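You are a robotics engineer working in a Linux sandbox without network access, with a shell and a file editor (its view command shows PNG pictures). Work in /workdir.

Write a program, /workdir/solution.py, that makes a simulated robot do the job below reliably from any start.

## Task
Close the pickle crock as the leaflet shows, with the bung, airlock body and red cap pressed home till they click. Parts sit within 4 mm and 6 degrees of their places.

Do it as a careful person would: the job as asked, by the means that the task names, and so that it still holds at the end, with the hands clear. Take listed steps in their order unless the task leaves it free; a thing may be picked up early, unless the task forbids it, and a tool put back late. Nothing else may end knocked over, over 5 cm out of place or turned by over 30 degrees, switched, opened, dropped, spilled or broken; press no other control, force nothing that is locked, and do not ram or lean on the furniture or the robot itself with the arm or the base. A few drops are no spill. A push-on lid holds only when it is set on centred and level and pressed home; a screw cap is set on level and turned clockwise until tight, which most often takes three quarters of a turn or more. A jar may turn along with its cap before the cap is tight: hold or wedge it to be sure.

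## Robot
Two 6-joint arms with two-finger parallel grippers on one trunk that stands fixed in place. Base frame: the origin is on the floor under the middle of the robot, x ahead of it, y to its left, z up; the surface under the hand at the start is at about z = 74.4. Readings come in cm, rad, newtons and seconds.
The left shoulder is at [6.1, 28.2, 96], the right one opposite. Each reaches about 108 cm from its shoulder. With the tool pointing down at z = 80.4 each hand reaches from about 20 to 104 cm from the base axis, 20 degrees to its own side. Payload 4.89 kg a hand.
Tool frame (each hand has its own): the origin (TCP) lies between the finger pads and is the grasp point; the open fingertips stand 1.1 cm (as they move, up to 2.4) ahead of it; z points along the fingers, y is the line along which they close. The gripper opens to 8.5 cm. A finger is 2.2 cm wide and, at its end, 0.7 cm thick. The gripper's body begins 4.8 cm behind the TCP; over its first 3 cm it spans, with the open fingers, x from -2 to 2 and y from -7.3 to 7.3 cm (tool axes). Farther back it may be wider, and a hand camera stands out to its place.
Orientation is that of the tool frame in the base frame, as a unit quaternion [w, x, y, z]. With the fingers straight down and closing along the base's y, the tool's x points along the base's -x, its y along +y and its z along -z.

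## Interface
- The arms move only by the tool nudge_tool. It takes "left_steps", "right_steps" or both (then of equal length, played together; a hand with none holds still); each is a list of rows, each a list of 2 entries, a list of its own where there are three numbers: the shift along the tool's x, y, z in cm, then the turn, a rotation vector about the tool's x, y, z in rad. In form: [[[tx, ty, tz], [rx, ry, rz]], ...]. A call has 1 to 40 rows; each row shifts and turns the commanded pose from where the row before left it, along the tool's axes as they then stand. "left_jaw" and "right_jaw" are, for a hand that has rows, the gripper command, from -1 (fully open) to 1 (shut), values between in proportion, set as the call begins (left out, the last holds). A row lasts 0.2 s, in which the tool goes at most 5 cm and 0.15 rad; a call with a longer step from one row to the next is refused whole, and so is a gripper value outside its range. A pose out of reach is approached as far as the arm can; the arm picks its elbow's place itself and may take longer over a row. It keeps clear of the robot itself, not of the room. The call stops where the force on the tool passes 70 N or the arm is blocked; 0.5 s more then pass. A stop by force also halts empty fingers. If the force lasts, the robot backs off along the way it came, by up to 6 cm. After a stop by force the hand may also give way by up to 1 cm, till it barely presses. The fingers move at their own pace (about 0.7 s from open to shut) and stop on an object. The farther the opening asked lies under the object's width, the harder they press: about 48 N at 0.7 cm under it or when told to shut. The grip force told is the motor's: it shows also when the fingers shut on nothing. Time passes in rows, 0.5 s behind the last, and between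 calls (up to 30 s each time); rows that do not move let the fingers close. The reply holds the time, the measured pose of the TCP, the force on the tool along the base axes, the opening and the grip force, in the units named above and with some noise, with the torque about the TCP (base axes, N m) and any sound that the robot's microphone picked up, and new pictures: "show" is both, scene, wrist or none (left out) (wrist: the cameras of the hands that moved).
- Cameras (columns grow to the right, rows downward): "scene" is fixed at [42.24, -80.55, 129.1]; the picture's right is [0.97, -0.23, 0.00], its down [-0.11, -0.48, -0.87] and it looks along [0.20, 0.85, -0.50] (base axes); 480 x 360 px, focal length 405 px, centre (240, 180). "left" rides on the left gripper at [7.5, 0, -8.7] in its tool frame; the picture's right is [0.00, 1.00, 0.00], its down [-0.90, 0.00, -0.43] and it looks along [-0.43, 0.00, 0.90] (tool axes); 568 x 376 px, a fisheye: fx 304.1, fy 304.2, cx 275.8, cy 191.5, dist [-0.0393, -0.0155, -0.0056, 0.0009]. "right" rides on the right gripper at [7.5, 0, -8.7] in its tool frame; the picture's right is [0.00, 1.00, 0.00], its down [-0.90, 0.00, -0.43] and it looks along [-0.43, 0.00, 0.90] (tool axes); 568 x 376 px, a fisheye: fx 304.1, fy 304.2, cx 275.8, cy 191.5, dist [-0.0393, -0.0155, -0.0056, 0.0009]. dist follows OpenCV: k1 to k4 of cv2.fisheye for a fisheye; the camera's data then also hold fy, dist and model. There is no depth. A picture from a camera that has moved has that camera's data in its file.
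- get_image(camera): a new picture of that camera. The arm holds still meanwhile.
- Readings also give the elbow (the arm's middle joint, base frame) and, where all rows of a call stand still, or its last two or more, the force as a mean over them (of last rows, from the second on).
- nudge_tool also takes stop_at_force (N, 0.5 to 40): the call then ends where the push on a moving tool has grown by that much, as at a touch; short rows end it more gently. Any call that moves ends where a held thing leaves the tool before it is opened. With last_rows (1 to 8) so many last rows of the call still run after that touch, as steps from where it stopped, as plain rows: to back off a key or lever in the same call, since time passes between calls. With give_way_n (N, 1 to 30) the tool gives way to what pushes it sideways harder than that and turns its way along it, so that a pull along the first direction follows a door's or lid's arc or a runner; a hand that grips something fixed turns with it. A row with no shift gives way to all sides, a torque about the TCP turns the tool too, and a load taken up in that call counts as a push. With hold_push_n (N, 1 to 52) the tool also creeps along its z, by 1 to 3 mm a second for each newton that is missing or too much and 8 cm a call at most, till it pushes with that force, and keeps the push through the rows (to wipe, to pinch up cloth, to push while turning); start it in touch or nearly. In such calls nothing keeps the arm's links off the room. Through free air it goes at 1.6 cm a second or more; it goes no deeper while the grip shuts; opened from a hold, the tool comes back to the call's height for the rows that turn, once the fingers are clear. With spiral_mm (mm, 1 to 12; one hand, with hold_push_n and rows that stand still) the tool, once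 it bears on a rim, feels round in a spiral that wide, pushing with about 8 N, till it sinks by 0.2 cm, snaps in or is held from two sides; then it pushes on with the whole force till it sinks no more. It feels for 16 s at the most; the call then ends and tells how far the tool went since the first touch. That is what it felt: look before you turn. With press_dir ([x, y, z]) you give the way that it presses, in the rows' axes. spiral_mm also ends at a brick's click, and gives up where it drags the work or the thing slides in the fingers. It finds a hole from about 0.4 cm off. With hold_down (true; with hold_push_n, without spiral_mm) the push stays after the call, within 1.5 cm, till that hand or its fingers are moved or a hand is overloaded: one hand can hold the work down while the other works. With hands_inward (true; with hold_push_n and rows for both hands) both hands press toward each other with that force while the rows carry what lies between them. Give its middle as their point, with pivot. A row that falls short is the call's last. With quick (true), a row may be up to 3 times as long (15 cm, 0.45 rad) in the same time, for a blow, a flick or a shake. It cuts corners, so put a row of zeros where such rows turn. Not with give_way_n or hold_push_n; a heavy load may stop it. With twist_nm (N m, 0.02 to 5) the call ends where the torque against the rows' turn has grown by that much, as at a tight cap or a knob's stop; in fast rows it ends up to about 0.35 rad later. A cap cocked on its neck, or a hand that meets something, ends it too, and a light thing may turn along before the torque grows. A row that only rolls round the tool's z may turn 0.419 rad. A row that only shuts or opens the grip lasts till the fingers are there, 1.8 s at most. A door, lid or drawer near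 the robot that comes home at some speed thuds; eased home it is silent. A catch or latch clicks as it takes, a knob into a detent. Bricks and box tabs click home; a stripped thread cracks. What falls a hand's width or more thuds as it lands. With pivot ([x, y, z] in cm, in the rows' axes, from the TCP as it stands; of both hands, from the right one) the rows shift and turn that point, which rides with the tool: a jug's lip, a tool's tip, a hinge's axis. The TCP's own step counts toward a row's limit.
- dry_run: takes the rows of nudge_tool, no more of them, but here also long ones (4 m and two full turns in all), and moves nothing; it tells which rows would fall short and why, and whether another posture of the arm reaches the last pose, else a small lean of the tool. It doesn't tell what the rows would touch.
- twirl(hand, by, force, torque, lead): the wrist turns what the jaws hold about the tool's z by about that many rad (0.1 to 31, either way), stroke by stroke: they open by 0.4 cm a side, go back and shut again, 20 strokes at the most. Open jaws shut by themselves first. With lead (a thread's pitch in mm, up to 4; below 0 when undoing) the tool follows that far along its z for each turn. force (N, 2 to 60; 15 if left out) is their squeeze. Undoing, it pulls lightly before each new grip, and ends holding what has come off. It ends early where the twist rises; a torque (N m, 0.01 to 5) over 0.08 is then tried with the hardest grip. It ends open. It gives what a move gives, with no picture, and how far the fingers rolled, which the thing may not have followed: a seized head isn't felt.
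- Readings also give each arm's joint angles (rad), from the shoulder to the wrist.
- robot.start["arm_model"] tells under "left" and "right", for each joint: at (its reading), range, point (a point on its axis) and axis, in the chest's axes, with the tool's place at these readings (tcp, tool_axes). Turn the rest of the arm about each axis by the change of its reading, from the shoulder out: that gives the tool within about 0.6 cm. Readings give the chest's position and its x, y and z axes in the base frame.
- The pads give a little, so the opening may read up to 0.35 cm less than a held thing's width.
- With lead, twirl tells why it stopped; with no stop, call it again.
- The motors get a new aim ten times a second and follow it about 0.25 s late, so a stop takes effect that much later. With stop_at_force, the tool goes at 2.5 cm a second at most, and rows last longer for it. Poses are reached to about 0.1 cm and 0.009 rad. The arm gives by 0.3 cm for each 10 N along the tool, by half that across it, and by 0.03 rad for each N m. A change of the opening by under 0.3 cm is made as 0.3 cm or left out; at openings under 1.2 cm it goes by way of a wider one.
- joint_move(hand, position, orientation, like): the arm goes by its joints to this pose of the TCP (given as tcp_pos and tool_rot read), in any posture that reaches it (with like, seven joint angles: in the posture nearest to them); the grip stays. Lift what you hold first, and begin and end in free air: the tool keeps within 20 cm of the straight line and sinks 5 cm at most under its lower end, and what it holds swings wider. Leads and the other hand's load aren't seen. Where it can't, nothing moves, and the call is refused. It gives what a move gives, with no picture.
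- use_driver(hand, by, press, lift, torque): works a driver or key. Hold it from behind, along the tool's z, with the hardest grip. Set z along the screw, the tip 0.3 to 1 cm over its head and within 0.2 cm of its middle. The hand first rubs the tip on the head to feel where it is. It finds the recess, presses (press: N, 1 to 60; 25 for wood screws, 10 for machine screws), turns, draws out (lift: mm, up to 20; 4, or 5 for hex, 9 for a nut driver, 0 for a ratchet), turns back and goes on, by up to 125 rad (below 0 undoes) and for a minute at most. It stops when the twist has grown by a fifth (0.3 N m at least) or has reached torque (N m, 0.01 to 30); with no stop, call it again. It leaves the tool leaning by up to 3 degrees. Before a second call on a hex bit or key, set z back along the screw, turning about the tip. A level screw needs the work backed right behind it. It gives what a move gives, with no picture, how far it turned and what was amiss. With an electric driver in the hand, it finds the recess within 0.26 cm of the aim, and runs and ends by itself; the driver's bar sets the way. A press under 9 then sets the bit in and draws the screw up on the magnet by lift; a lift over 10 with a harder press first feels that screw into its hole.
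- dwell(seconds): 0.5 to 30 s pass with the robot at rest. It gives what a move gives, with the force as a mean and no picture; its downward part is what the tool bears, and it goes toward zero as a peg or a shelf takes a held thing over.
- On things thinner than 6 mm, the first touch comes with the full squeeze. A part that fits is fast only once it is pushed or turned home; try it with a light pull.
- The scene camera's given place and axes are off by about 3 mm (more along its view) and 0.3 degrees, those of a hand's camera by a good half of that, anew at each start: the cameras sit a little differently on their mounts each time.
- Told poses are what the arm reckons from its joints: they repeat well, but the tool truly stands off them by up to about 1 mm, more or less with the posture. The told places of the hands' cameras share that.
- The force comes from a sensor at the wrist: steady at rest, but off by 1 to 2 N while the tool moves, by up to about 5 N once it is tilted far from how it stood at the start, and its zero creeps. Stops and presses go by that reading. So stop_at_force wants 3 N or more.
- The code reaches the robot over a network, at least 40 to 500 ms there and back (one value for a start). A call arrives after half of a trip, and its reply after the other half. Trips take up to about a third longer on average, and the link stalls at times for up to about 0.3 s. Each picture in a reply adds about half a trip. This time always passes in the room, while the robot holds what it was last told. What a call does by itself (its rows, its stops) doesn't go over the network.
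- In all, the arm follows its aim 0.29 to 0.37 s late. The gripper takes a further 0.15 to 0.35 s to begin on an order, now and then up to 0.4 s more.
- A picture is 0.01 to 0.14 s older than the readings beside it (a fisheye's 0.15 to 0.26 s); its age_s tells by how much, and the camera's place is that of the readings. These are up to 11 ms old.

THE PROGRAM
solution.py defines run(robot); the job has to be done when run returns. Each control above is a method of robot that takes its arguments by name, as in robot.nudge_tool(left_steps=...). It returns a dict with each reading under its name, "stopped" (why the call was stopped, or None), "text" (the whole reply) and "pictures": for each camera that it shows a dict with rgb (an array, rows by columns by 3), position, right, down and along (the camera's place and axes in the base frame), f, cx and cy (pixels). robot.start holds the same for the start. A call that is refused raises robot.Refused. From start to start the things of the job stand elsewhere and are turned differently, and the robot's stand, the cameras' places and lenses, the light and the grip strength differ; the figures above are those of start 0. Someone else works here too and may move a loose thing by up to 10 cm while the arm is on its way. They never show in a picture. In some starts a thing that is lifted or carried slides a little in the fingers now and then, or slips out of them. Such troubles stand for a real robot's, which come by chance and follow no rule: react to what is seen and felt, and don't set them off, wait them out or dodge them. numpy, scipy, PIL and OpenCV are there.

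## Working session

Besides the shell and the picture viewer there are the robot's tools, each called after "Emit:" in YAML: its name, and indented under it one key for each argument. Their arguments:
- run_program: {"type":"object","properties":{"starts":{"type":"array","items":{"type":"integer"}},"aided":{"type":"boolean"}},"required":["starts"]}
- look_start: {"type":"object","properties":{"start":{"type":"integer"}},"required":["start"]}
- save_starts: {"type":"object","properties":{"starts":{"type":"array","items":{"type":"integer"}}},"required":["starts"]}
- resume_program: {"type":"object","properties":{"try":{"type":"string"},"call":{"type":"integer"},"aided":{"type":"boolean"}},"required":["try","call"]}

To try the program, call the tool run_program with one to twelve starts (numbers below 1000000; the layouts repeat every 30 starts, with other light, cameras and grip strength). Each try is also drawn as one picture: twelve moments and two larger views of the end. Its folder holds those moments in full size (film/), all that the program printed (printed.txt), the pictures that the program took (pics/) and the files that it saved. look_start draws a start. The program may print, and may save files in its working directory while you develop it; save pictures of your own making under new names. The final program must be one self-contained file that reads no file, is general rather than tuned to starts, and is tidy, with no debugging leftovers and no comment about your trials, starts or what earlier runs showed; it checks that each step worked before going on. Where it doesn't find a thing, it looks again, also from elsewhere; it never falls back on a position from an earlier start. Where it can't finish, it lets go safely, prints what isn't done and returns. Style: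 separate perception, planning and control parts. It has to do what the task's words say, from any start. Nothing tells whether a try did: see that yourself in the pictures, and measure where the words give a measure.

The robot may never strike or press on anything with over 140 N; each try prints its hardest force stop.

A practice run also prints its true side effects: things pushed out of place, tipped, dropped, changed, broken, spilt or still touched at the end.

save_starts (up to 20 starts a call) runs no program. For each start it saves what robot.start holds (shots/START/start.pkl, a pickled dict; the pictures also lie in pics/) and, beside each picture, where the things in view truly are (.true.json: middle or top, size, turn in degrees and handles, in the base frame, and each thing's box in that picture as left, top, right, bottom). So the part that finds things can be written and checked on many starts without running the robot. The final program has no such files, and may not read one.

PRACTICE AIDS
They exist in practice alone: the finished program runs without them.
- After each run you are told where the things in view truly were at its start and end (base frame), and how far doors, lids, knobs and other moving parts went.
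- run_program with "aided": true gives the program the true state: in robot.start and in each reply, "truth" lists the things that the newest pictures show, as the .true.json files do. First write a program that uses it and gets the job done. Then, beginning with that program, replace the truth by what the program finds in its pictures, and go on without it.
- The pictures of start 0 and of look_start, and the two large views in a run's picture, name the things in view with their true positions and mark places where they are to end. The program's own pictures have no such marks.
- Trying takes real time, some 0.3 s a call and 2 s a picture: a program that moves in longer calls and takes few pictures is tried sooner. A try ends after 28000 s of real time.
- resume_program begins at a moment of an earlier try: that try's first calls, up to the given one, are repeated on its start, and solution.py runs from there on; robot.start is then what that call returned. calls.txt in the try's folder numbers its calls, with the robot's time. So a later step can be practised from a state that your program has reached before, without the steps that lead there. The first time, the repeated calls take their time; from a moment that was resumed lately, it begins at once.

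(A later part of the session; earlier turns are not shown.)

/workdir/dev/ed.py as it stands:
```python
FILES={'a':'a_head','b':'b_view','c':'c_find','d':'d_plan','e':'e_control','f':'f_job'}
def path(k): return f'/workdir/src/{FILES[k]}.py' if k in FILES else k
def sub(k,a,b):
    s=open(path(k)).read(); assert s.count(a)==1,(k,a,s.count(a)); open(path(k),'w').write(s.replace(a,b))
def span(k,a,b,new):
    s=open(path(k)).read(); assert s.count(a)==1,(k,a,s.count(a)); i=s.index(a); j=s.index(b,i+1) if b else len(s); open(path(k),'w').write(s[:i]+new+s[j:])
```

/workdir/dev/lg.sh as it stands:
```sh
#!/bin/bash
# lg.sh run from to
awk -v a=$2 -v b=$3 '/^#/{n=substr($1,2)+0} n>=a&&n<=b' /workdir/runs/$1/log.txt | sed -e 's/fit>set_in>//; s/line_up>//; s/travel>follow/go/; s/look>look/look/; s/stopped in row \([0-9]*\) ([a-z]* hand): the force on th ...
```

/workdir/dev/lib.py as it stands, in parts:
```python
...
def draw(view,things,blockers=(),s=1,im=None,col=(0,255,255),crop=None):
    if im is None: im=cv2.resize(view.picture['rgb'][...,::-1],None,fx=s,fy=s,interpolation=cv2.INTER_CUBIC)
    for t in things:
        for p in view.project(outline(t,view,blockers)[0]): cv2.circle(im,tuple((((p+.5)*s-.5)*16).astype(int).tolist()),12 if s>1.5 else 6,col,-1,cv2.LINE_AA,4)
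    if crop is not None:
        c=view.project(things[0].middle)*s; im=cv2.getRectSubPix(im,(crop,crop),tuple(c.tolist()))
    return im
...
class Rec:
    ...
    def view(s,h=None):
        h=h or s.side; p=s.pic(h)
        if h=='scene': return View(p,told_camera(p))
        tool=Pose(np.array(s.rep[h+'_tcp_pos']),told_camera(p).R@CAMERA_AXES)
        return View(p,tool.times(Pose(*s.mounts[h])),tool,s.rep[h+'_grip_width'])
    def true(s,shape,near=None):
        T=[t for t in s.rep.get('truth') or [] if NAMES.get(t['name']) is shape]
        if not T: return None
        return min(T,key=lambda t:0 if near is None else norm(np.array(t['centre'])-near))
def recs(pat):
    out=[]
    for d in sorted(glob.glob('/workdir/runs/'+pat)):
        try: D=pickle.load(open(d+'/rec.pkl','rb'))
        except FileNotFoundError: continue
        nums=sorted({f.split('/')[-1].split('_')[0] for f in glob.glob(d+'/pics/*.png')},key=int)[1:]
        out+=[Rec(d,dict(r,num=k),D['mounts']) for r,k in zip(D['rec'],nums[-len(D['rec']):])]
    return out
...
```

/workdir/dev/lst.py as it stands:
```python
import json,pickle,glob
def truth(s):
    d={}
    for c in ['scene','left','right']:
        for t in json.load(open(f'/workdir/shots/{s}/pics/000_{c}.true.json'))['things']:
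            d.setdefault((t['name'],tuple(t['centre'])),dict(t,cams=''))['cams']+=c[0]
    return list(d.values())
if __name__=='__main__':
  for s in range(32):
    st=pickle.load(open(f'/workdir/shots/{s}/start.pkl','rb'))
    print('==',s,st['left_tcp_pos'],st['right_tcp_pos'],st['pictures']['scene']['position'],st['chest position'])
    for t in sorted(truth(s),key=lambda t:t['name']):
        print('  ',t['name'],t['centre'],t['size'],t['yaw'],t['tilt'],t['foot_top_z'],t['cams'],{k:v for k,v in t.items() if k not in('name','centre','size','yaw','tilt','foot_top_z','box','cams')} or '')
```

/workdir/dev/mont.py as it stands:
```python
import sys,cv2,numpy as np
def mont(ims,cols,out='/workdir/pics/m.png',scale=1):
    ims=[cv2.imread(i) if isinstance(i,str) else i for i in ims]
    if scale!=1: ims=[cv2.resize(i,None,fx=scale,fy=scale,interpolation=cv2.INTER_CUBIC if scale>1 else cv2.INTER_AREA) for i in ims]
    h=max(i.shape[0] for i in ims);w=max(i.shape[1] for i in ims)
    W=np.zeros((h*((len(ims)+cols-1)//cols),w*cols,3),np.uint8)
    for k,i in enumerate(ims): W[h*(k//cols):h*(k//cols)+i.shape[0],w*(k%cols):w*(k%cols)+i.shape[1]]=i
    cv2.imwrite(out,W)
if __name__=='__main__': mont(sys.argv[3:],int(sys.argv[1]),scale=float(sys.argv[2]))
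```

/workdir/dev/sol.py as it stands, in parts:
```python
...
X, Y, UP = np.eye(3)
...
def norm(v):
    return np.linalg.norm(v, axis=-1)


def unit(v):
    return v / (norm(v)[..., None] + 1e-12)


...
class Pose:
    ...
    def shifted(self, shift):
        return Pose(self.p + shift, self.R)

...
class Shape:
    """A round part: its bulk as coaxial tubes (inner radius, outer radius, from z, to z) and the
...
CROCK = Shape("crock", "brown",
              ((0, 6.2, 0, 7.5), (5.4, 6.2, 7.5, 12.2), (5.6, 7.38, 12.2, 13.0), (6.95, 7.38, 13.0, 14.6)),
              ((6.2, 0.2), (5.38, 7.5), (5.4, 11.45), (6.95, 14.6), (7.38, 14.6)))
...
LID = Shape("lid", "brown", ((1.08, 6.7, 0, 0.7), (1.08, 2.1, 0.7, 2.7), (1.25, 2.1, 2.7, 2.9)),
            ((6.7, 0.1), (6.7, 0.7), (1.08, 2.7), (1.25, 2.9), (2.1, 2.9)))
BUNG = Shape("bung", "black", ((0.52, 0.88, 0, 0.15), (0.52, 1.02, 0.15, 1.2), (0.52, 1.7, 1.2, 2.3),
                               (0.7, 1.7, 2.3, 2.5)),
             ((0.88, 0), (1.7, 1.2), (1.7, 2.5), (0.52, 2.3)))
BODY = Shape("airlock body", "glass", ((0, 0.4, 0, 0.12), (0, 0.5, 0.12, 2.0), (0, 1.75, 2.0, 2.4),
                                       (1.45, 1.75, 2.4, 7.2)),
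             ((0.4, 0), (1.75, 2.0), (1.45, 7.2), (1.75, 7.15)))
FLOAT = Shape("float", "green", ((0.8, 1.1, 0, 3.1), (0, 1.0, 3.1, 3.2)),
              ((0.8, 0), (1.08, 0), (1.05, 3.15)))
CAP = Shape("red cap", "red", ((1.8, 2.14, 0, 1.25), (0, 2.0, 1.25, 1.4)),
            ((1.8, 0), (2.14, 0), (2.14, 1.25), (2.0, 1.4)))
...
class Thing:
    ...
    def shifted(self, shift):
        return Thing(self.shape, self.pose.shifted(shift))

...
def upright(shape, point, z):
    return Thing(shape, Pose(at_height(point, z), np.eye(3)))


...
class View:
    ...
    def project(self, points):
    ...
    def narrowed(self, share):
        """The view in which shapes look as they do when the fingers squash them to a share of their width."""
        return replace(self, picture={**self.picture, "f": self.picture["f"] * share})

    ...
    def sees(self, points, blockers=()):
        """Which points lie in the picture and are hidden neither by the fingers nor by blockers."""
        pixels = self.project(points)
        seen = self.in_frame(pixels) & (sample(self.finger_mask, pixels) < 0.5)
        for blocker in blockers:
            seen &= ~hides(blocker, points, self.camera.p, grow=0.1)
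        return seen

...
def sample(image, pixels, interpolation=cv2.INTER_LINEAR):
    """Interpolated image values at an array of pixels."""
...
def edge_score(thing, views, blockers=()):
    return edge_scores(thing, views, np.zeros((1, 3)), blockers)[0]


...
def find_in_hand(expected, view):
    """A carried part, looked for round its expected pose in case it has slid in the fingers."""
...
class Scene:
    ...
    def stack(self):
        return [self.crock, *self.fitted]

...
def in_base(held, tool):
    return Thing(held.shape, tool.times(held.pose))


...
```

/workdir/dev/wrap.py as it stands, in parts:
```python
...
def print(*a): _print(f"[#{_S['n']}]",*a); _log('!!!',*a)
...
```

View /workdir/pics/m.png

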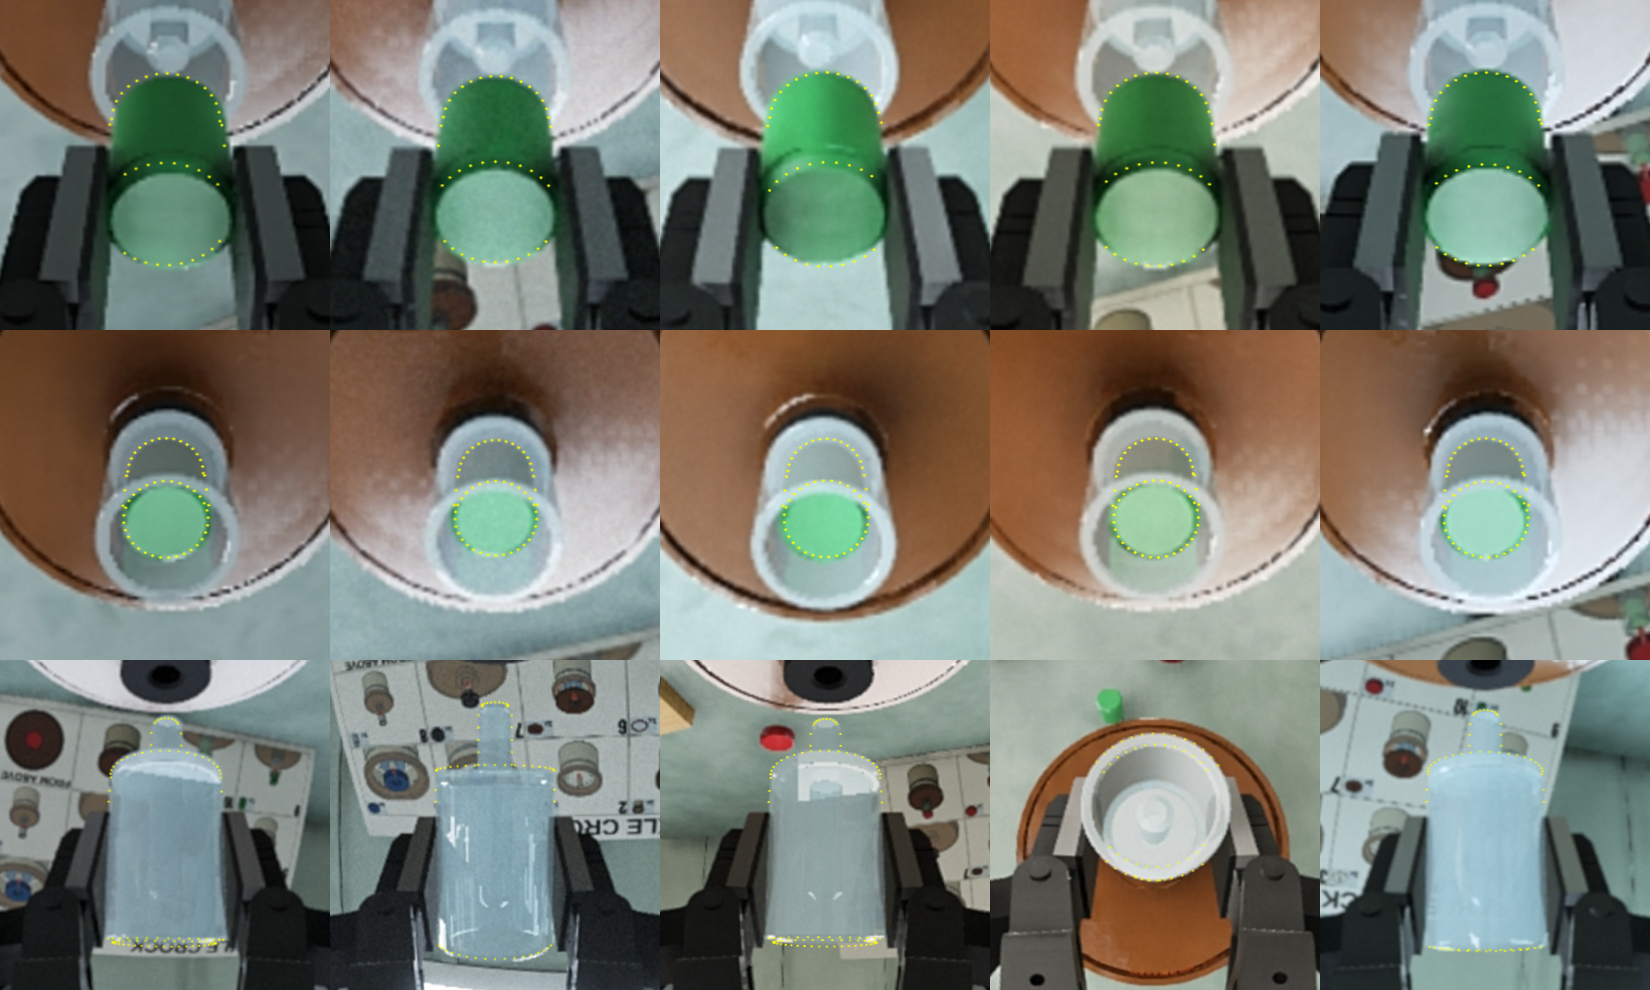

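```bash
cd /workdir/dev && cat > h1.py <<'E'
from lib import *
R=recs('010*')+recs('009*')
ims=[]
for name,sh in (('float',FLOAT),('bung',BUNG),('red cap',CAP)):
    rs=np.arange(0.3,sh.radius+0.3,0.025); zs=np.arange(-0.3,sh.height+0.35,0.025)
    H=np.zeros((len(zs),len(rs))); N=H+1
    for r in R:
        if r.step!=name or 'survey' in r.who or 'inspect' in r.who: continue
        if not(('fit' in r.who and r.held) or 'pick' in r.who): continue
        t=r.true(sh)
        if not t or t['tilt']>2: continue
        v=r.view()
        if sh is BUNG and r.held: v=v.narrowed(min(1,(v.opening+.05)/3.4)); print(v.opening,t['size'])
        th=upright(sh,t['centre'],t['centre'][2]-sh.height/2)
        a=np.linspace(0,2*np.pi,60,endpoint=False); sp=np.stack([np.cos(a),np.sin(a),0*a],-1)
        P=th.pose.p+rs[None,:,None,None]*sp+zs[:,None,None,None]*UP
        px=v.project(P); d=unit(v.project(P+.01*np.cross(UP,sp))-px); n=d[...,::-1]*[1,-1]
        f=sample(v.colour_edges,px); db=np.stack([n[...,0]**2-n[...,1]**2,2*n.prod(-1)],-1)
        al=np.maximum((f*db).sum(-1),0); s=al**3/((f**2).sum(-1)+1e-6)
        H+=(s*v.sees(P)).sum(-1); N+=60
    H/=N
    pk=np.argwhere((H==ndimage.maximum_filter(H,7))&(H>.35*H.max()))
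    print(name,[(round(rs[j],2),round(zs[i],2),round(H[i,j],2)) for i,j in sorted(pk,key=lambda p:-H[tuple(p)])[:10]])
    ims.append(cv2.copyMakeBorder(cv2.resize((H/H.max()*255).astype(np.uint8)[::-1],None,fx=3,fy=3),0,0,0,0,0)[...,None].repeat(3,2))
E
python h1.py | sed 's/np.float64//g'
```

```text
float [((1.08), (0.03), (0.36)), ((0.98), (3.23), (0.32)), ((1.13), (3.1), (0.24))]
2.95 [3.4, 3.4, 2.5]
3.07 [3.4, 3.4, 2.5]
3.0 [3.4, 3.4, 2.5]
2.92 [3.4, 3.4, 2.5]
3.04 [3.4, 3.4, 2.5]
3.28 [3.4, 3.4, 2.5]
3.12 [3.4, 3.4, 2.5]
3.08 [3.4, 3.4, 2.5]
3.12 [3.4, 3.4, 2.5]
bung [((0.53), (2.33), (0.51)), ((1.68), (2.4), (0.39)), ((1.68), (1.2), (0.25)), ((1.9), (1.95), (0.2))]
red cap [((2.03), (1.48), (0.43)), ((2.18), (1.25), (0.32)), ((2.23), (0.33), (0.24)), ((2.4), (0.8), (0.24))]
```

```bash
cd /workdir/dev && python - <<'E'
from ed import *
sub('a','''FLOAT = Shape("float", "green", ((0.8, 1.1, 0, 3.1), (0, 1.0, 3.1, 3.2)),
              ((0.8, 0), (1.08, 0), (1.05, 3.15)))''','''FLOAT = Shape("float", "green", ((0.8, 1.08, 0, 3.05), (0, 0.98, 3.05, 3.2)),
              ((0.8, 0), (1.08, 0), (0.98, 3.2)))''')
E
cat > v4.py <<'E'
from lib import *
ims=[]
R=recs('010*')
for key in ('bung held','red cap held','red cap free','bung free'):
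  n=0
  for r in R:
    if 'fit' in r.who and r.step+(' held' if r.held else ' free')==key and n<5:
        v=r.view(); sh=BUNG if 'bung' in key else CAP; t=r.true(sh); n+=1
        if key=='bung held': v=v.narrowed(min(1,(v.opening+.05)/3.4))
        th=upright(sh,t['centre'],t['centre'][2]-sh.height/2)
        ims+=[draw(v,[th],s=2 if r.held else 2.6,crop=320)]
        if n==1: print(t)
mont(ims,5)
E
python v4.py
```

```text
{'name': 'rubber bung', 'centre': [63.7, 4.5, 94.5], 'size': [3.4, 3.4, 2.5], 'yaw': 45.0, 'tilt': 0, 'foot_top_z': [93.3, 95.8]}
{'name': 'airlock cap', 'centre': [63.7, 4.5, 100.3], 'size': [4.3, 4.3, 1.4], 'yaw': 46.0, 'tilt': 0, 'foot_top_z': [99.6, 101.0]}
{'name': 'airlock cap', 'centre': [63.7, 4.5, 97.6], 'size': [4.3, 4.3, 1.4], 'yaw': 46.0, 'tilt': 0, 'foot_top_z': [96.9, 98.3]}
{'name': 'rubber bung', 'centre': [63.7, 4.5, 91.3], 'size': [3.4, 3.4, 2.5], 'yaw': 46.0, 'tilt': 1, 'foot_top_z': [90.0, 92.6]}
```

View /workdir/pics/m.png

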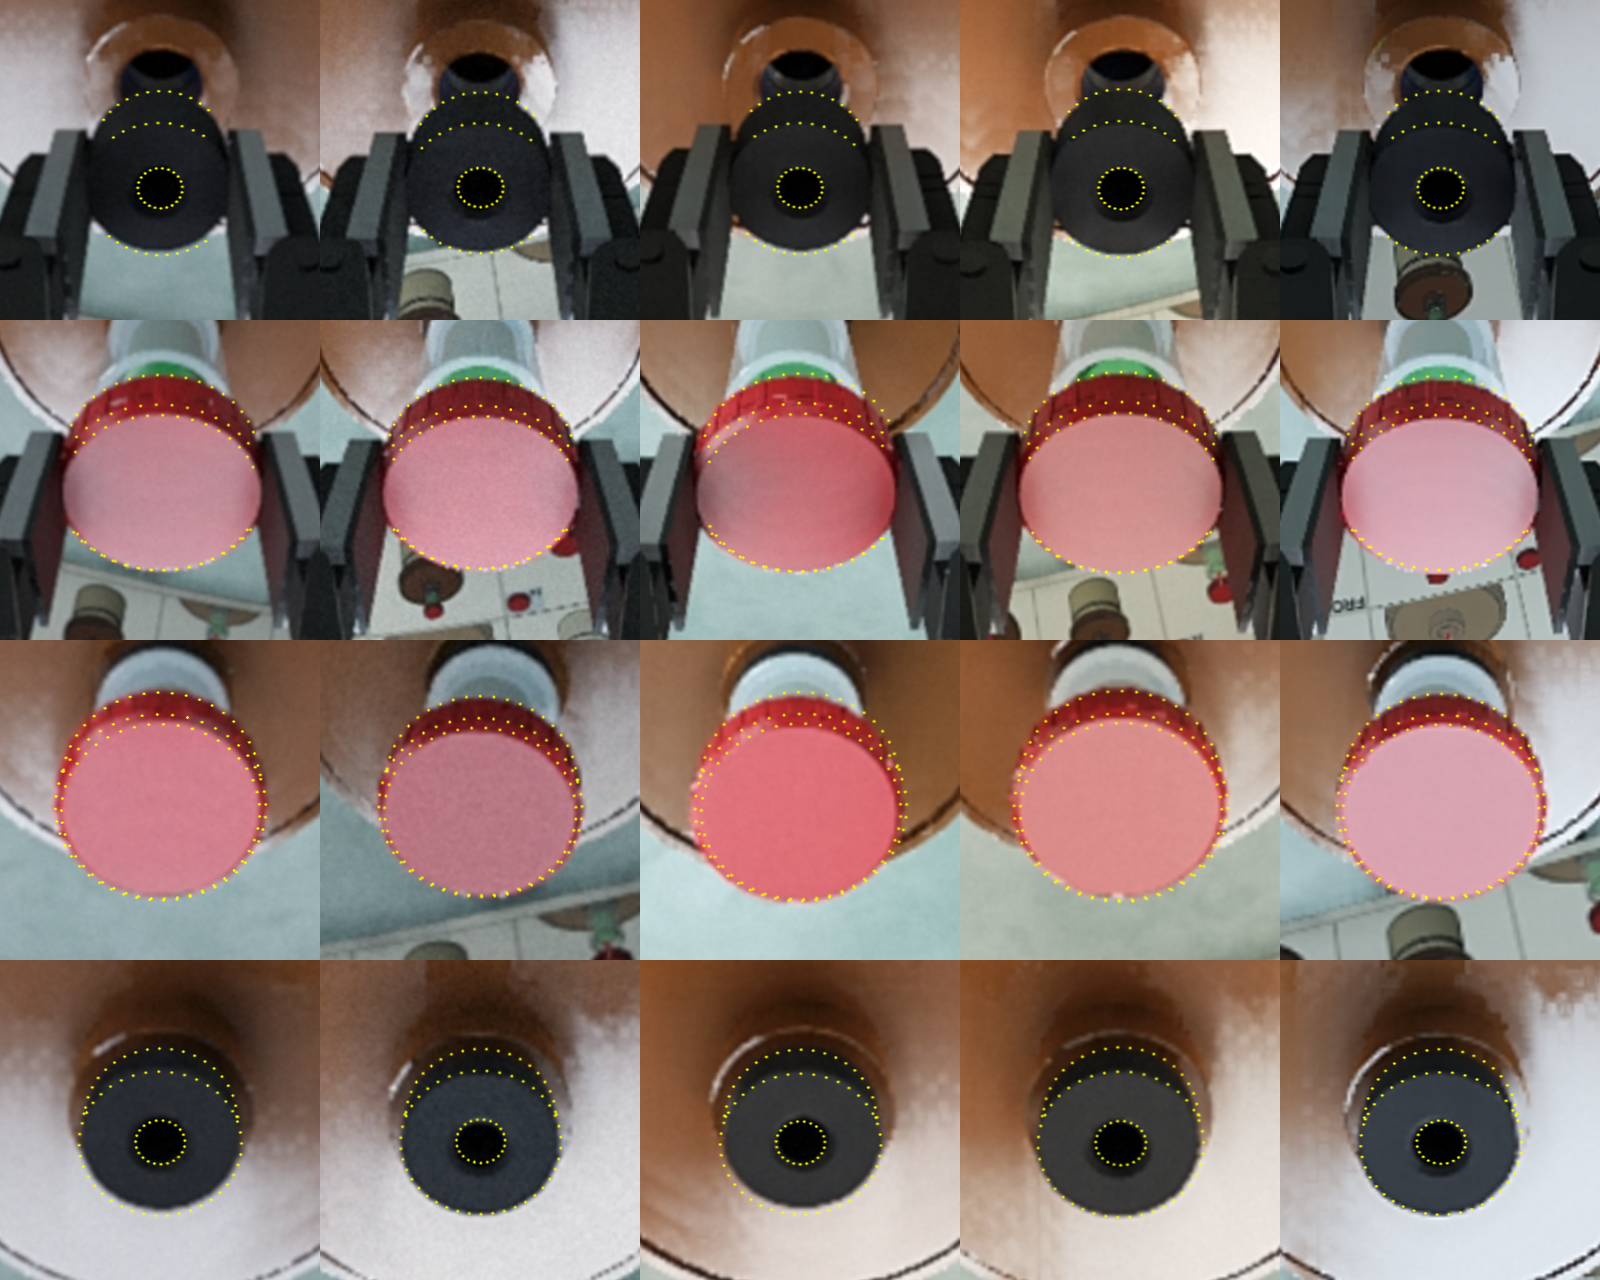

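```bash
cd /workdir/dev && python - <<'E'
from ed import *
sub('a','((0.88, 0), (1.7, 1.2), (1.7, 2.5), (0.52, 2.3)))','((0.88, 0), (1.68, 1.2), (1.68, 2.43), (0.52, 2.3)))')
sub('a','''((0.52, 0.88, 0, 0.15), (0.52, 1.02, 0.15, 1.2), (0.52, 1.7, 1.2, 2.3),
                               (0.7, 1.7, 2.3, 2.5)),''','''((0.52, 0.88, 0, 0.15), (0.52, 1.02, 0.15, 1.2), (0.52, 1.68, 1.2, 2.3),
                               (0.7, 1.62, 2.3, 2.5)),''')
E
cat > e3.py <<'E'
from lib import *
import collections
R=[r for p in sys.argv[1:] for r in recs(p) if r.held and 'survey' not in r.who]; E=collections.defaultdict(list)
rng=np.random.default_rng(0)
for r in R:
    v=r.view(); ex=in_base(r.held,v.tool); t=r.true(ex.shape,ex.middle)
    if not t or norm(ex.middle-t['centre'])>2: continue
    for tag,e in (('asis',ex),('pert',ex.shifted(v.tool.R@(rng.uniform(-.5,.5,3)*[1,0,1])))):
        f=find_in_hand(e,v)
        E[ex.shape.name,tag].append([*((f.middle-t['centre'])@v.tool.R),np.degrees(f.lean)-t['tilt'],edge_score(f,[v])])
    E[ex.shape.name,'none'].append([*((ex.middle-t['centre'])@v.tool.R),np.degrees(ex.lean)-t['tilt'],0])
np.set_printoptions(precision=2)
for k in sorted(E): a=np.array(E[k]); print(f'{k[0]:12s}',k[1],len(a),a.mean(0),a.std(0),abs(a).max(0)[:4])
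E
python e3.py '010*' '009*'
```

```text
airlock body asis 5 [ 0.04  0.01 -0.02 -0.57  0.43] [0.04 0.02 0.05 0.43 0.03] [0.08 0.05 0.07 0.93]
airlock body none 5 [ 0.03  0.02 -0.02 -0.61  0.  ] [0.05 0.02 0.05 0.35 0.  ] [0.09 0.05 0.07 0.93]
airlock body pert 5 [ 0.1   0.01 -0.2   2.11  0.46] [0.23 0.03 0.2  2.61 0.05] [0.55 0.05 0.5  6.04]
brine plate  asis 10 [ 0.04  0.01 -0.04  0.26  0.52] [0.05 0.03 0.07 0.13 0.02] [0.12 0.06 0.15 0.54]
brine plate  none 10 [-0.05  0.01  0.05  0.1   0.  ] [0.12 0.03 0.09 0.36 0.  ] [0.36 0.04 0.17 0.96]
brine plate  pert 10 [ 0.05  0.   -0.04  0.28  0.53] [0.05 0.03 0.06 0.13 0.03] [0.12 0.06 0.15 0.55]
bung         asis 13 [ 0.05 -0.   -0.08  1.26  0.34] [0.06 0.03 0.08 0.81 0.06] [0.18 0.07 0.23 2.44]
bung         none 13 [-0.02  0.01 -0.01  0.05  0.  ] [0.06 0.03 0.12 0.26 0.  ] [0.17 0.05 0.3  0.7 ]
bung         pert 13 [ 0.04 -0.   -0.07  1.24  0.34] [0.06 0.03 0.08 0.69 0.05] [0.18 0.07 0.22 2.47]
float        asis 7 [ 0.07  0.02 -0.16 -1.77  0.46] [0.06 0.05 0.13 4.61 0.05] [ 0.15  0.1   0.3  13.03]
float        none 7 [-0.07  0.03  0.05 -0.1   0.  ] [0.05 0.05 0.08 0.72 0.  ] [0.17 0.1  0.17 1.86]
float        pert 7 [ 0.1   0.02 -0.21 -0.94  0.46] [0.2  0.05 0.23 5.44 0.04] [ 0.52  0.1   0.71 13.49]
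gasket       asis 9 [-0.06 -0.03  0.11  0.32  0.42] [0.04 0.04 0.07 0.79 0.01] [0.11 0.08 0.2  1.73]
gasket       none 9 [ 0.   -0.02  0.01 -0.05  0.  ] [0.07 0.03 0.14 0.65 0.  ] [0.11 0.07 0.29 1.89]
gasket       pert 9 [-0.04 -0.03  0.1   0.5   0.42] [0.04 0.04 0.07 0.81 0.01] [0.1  0.08 0.22 1.75]
lid          asis 9 [ 0.02  0.01 -0.04  0.86  0.42] [0.05 0.04 0.04 0.36 0.04] [0.09 0.06 0.11 1.25]
lid          none 9 [-0.04  0.02  0.05  0.24  0.  ] [0.06 0.04 0.1  0.13 0.  ] [0.16 0.07 0.24 0.48]
lid          pert 9 [ 0.01  0.01 -0.04  1.15  0.42] [0.05 0.04 0.04 0.65 0.04] [0.09 0.06 0.11 2.78]
red cap      asis 5 [-0.   -0.01 -0.06  0.15  0.4 ] [0.05 0.05 0.08 0.08 0.04] [0.07 0.09 0.15 0.26]
red cap      none 5 [-0.   -0.01 -0.06  0.15  0.  ] [0.05 0.05 0.08 0.08 0.  ] [0.08 0.09 0.14 0.26]
red cap      pert 5 [-0.03 -0.01 -0.03  0.7   0.43] [0.04 0.05 0.07 0.23 0.03] [0.09 0.1  0.13 0.98]
weight       asis 20 [-0.01  0.01  0.02  0.22  0.47] [0.05 0.04 0.07 0.32 0.03] [0.13 0.09 0.13 0.85]
weight       none 20 [-0.01  0.02  0.04  0.11  0.  ] [0.06 0.04 0.07 0.21 0.  ] [0.16 0.09 0.14 0.77]
weight       pert 20 [-0.04  0.01  0.06  0.74  0.5 ] [0.04 0.04 0.06 0.25 0.02] [0.11 0.09 0.15 1.15]
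```

```bash
cd /workdir/dev && python - <<'E'
from ed import *
sub('a','((0.88, 0), (1.68, 1.2), (1.68, 2.43), (0.52, 2.3)))','((0.88, 0), (1.7, 1.2), (1.69, 2.42), (0.52, 2.3)))')
sub('a','(0.52, 1.68, 1.2, 2.3)','(0.52, 1.7, 1.2, 2.3)')
sub('a','''((0.8, 1.08, 0, 3.05), (0, 0.98, 3.05, 3.2)),
              ((0.8, 0), (1.08, 0), (0.98, 3.2)))''','''((0.8, 1.1, 0, 3.05), (0, 1.0, 3.05, 3.2)),
              ((0.8, 0), (1.09, 0), (0.99, 3.2)))''')
E
python e3.py '010*' '009*' | grep -E "float|bung"
cat > v5.py <<'E'
from lib import *
R=[r for p in sys.argv[1:] for r in recs(p) if r.held and 'survey' not in r.who]; ims=[]
rng=np.random.default_rng(1)
for r in R:
    v=r.view(); ex=in_base(r.held,v.tool); t=r.true(ex.shape,ex.middle)
    if not t or norm(ex.middle-t['centre'])>2 or ex.shape not in (BODY,FLOAT): continue
    for k in range(6):
        e=ex.shifted((k>0)*v.tool.R@(rng.uniform(-.5,.5,3)*[1,0,1]))
        f=find_in_hand(e,v)
        if norm(f.middle-t['centre'])>.35 or abs(np.degrees(f.lean)-t['tilt'])>4:
            print(r.d[-8:],r.n,k,(f.middle-t['centre'])@v.tool.R,np.degrees(f.lean),t['tilt'],edge_score(f,[v]),edge_score(ex,[v]))
            s=2.5 if ex.shape is FLOAT else 1.6
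            ims+=[draw(v,[f],s=s,crop=400),draw(v,[ex],s=s,crop=400)]; break
mont(ims,4)
E
python v5.py '010*'
```

```text
bung         asis 13 [ 0.04 -0.   -0.07  1.38  0.33] [0.06 0.03 0.09 0.84 0.06] [0.19 0.07 0.24 2.4 ]
bung         none 13 [-0.02  0.01 -0.01  0.05  0.  ] [0.06 0.03 0.12 0.26 0.  ] [0.17 0.05 0.3  0.7 ]
bung         pert 13 [ 0.04 -0.   -0.07  1.53  0.33] [0.07 0.03 0.09 0.74 0.05] [0.19 0.07 0.24 2.74]
float        asis 7 [ 0.01  0.02 -0.09 -1.78  0.45] [0.06 0.05 0.15 4.4  0.05] [ 0.08  0.1   0.28 12.49]
float        none 7 [-0.07  0.03  0.05 -0.1   0.  ] [0.05 0.05 0.08 0.72 0.  ] [0.17 0.1  0.17 1.86]
float        pert 7 [ 0.05  0.02 -0.14 -0.99  0.44] [0.21 0.04 0.27 5.47 0.05] [ 0.49  0.09  0.65 13.64]
0_start0 118 1 [-0.078  0.05  -0.389] 3.997398185269838 1 0.3999350380153684 0.41774599261473283
0_start0 157 0 [ 0.05   0.101 -0.277] 77.51430018920666 90 0.36340757480772 0.1904010352220553
_start13 123 4 [-0.248  0.026  0.292] 6.398850980154052 1 0.42416050472952754 0.40047902165560556
_start24 119 1 [ 0.386 -0.027 -0.816] 0.19493732162624344 0 0.45262971826113635 0.31996151974427267
```

View /workdir/pics/m.png

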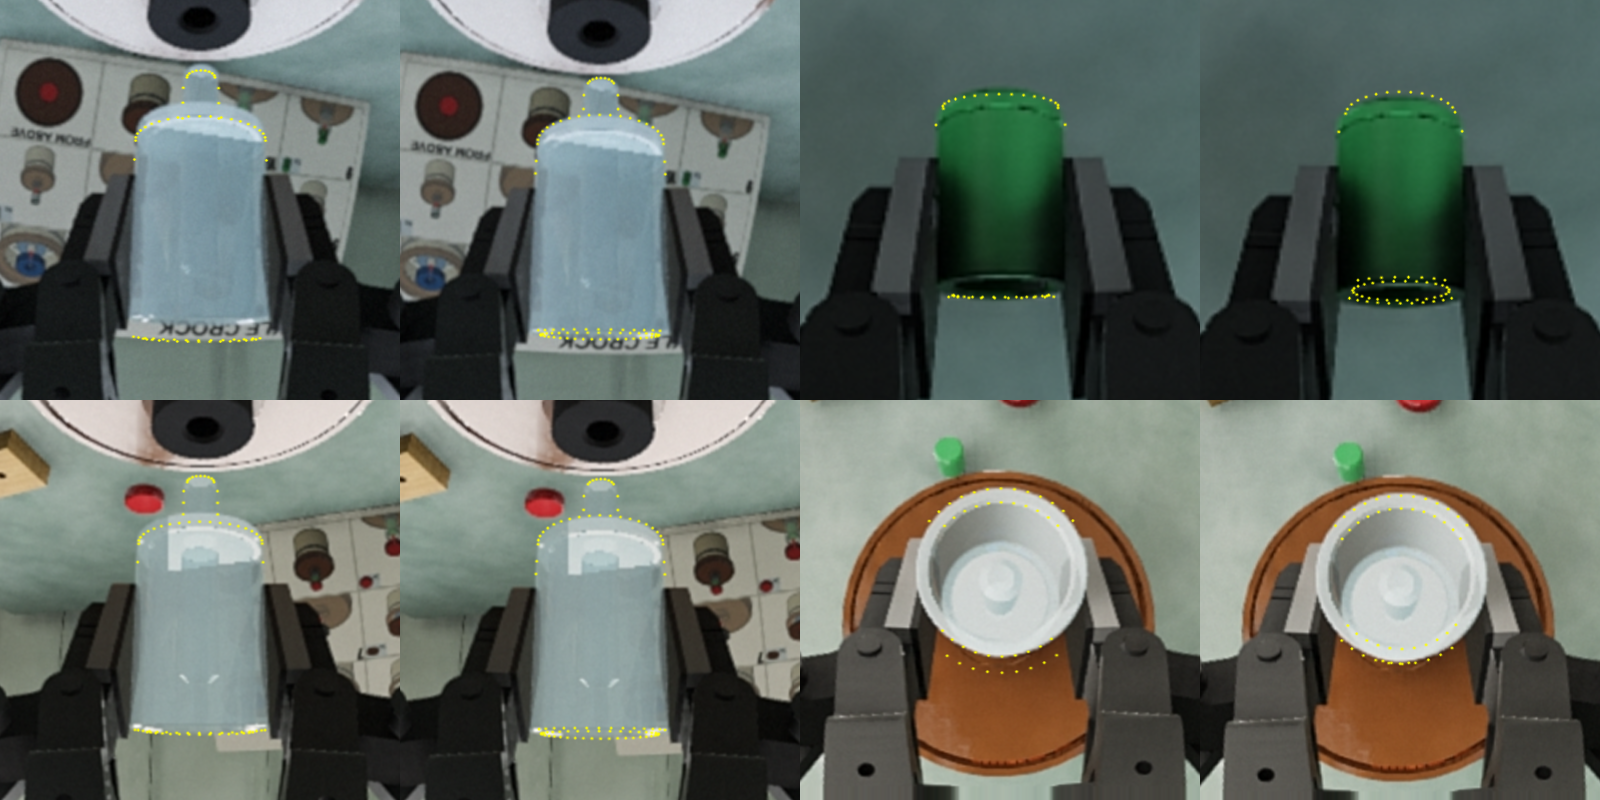

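```bash
cd /workdir/dev && cat > h2.py <<'E'
from lib import *
R=recs('010*')
sh=BODY
for field in ('tint_edges','colour_edges'):
    rs=np.arange(0.2,sh.radius+0.3,0.025); zs=np.arange(-0.3,sh.height+0.35,0.025)
    H=np.zeros((len(zs),len(rs))); N=H+1
    for r in R:
        if not('fit' in r.who and (r.step=='airlock body' or r.step=='float')): continue
        t=r.true(sh)
        if not t or t['tilt']>1: continue
        v=r.view()
        th=upright(sh,t['centre'],t['centre'][2]-sh.height/2)
        a=np.linspace(0,2*np.pi,60,endpoint=False); sp=np.stack([np.cos(a),np.sin(a),0*a],-1)
        P=th.pose.p+rs[None,:,None,None]*sp+zs[:,None,None,None]*UP
        px=v.project(P); d=unit(v.project(P+.01*np.cross(UP,sp))-px); n=d[...,::-1]*[1,-1]
        f=sample(getattr(v,field),px); db=np.stack([n[...,0]**2-n[...,1]**2,2*n.prod(-1)],-1)
        al=np.maximum((f*db).sum(-1),0); s=al**3/((f**2).sum(-1)+1e-6)
        H+=(s*v.sees(P)).sum(-1); N+=60
    H/=N
    pk=np.argwhere((H==ndimage.maximum_filter(H,9))&(H>.35*H.max()))
    print(field,[(round(rs[j],2),round(zs[i],2),round(H[i,j],2)) for i,j in sorted(pk,key=lambda p:-H[tuple(p)])[:10]])
E
python h2.py | sed 's/np.float64//g'
```

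```text
tint_edges [((1.75), (7.13), (0.38)), ((1.77), (2.05), (0.37)), ((1.42), (7.1), (0.3)), ((1.7), (0.73), (0.23)), ((1.35), (0.25), (0.17)), ((1.22), (5.73), (0.16)), ((2.02), (0.73), (0.16)), ((2.02), (0.6), (0.16)), ((1.12), (-0.15), (0.15)), ((1.07), (6.13), (0.15))]
colour_edges [((1.8), (2.08), (0.31)), ((1.75), (7.18), (0.28)), ((1.42), (7.1), (0.25)), ((1.42), (2.33), (0.18)), ((2.02), (0.75), (0.16)), ((1.32), (0.25), (0.15)), ((0.47), (2.38), (0.14)), ((1.17), (-0.1), (0.13)), ((1.85), (0.15), (0.13)), ((1.2), (5.68), (0.12))]
```

```bash
cd /workdir/dev && cat > q1.py <<'E'
from lib import *
for d in ('010_start1','010_start0','010_start13','010_start24','010_start27'):
  print(d)
  for r in recs(d):
    if r.who.endswith('fit>look>look') and r.step in('bung','airlock body','red cap'):
        c=np.array(r.true(CROCK)['centre']); print(' ',r.n,r.step[-4:],*[f"{s.name[-4:]}{(np.array(t['centre'])-c).round(1)}t{t['tilt']}" for s in (LID,BUNG,BODY,FLOAT,CAP) if (t:=r.true(s)) and t['centre'][2]>85])
E
python q1.py; ./lg.sh 010_start1 145 165 170
```

```text
010_start1
  93 bung lid[0.1 0.  8. ]t0 bung[0.1 0.  9.5]t0
  115 body lid[0.1 0.  8. ]t0 bung[0.1 0.  9.5]t0 body[ 0.1  0.  12.4]t0
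  146  cap lid[ 0.1 -0.1  8. ]t0 bung[ 0.2 -0.2  9.6]t4 body[ 0.3 -0.3 12.5]t4 loat[ 0.2 -0.4 13.7]t2  cap[ 0.5 -0.5 15.9]t4
010_start0
  106 bung lid[0.1 0.1 8.1]t0 bung[0.1 0.1 9.6]t1
  127 body lid[0.1 0.1 8.1]t0 bung[0.1 0.1 9.6]t1 body[ 0.1  0.  12.5]t1
  210  cap lid[0.1 0.1 8.1]t0 bung[0.1 0.1 9.6]t0 body[ 0.1  0.1 12.4]t0 loat[ 0.   0.1 13.6]t0  cap[ 0.1  0.1 15.9]t0
010_start13
  111 bung lid[0.  0.1 8.1]t0 bung[0.  0.1 9.6]t0
  136 body lid[-0.1 -0.1  8.1]t0 bung[-0.1 -0.1  9.6]t0 body[-0.1 -0.1 12.4]t0
  169  cap lid[-0.1 -0.1  8.1]t0 bung[-0.1 -0.1  9.6]t0 body[-0.1 -0.1 12.4]t0 loat[-0.3 -0.2 13.6]t0  cap[-0.1 -0.1 15.9]t0
010_start24
  107 bung lid[ 0.1 -0.1  8.1]t0 bung[ 0.  -0.1  9.6]t2
  129 body lid[ 0.1 -0.1  8.1]t0 bung[ 0.1 -0.1  9.6]t0 body[ 0.1 -0.1 12.4]t0
  161  cap lid[ 0.2 -0.1  8.1]t0 bung[ 0.2 -0.1  9.6]t0 body[ 0.2 -0.1 12.4]t0 loat[ 0.  -0.1 13.6]t0  cap[ 0.2 -0.1 15.9]t0
010_start27
  107 bung lid[0.  0.  8.1]t0 bung[0.  0.  9.6]t2
  132 body lid[0.1 0.  8.1]t0 bung[0.  0.  9.6]t1 body[ 0.   0.  12.5]t1
  164  cap lid[0.1 0.  8.1]t0 bung[0.1 0.  9.6]t0 body[ 0.1 -0.1 12.5]t0 loat[-0.2 -0.1 13.7]t0  cap[ 0.  -0.1 15.9]t0
#145 t357.0 l attempt>fit>follow n1 [82.93, 28.96, 103.51] F [0.6, 0.0, -0.1] w 8.53 0.0 
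#146 t358.2 l attempt>fit>look n2 [82.93, 28.96, 103.51] F [1.0, -0.3, 0.2] w 8.53 0.1 
 near crock@[82.81 28.95 81.28] lean0 ERR[ 0.01 -0.05 -0.02] tt0 moved[-0.01 -0.01 -0.09] sc0.52
 near None expected red cap@[82.9 28.98 97.13] lean0 ERR[-0.4 0.48 -0.07] tt4
#147 t362.5 l park>go n15 [34.94, 38.97, 110.05] F [0.8, 0.6, 0.2] w 8.53 0.0 
!!! The crock is closed.
cpu 21.794033341
```

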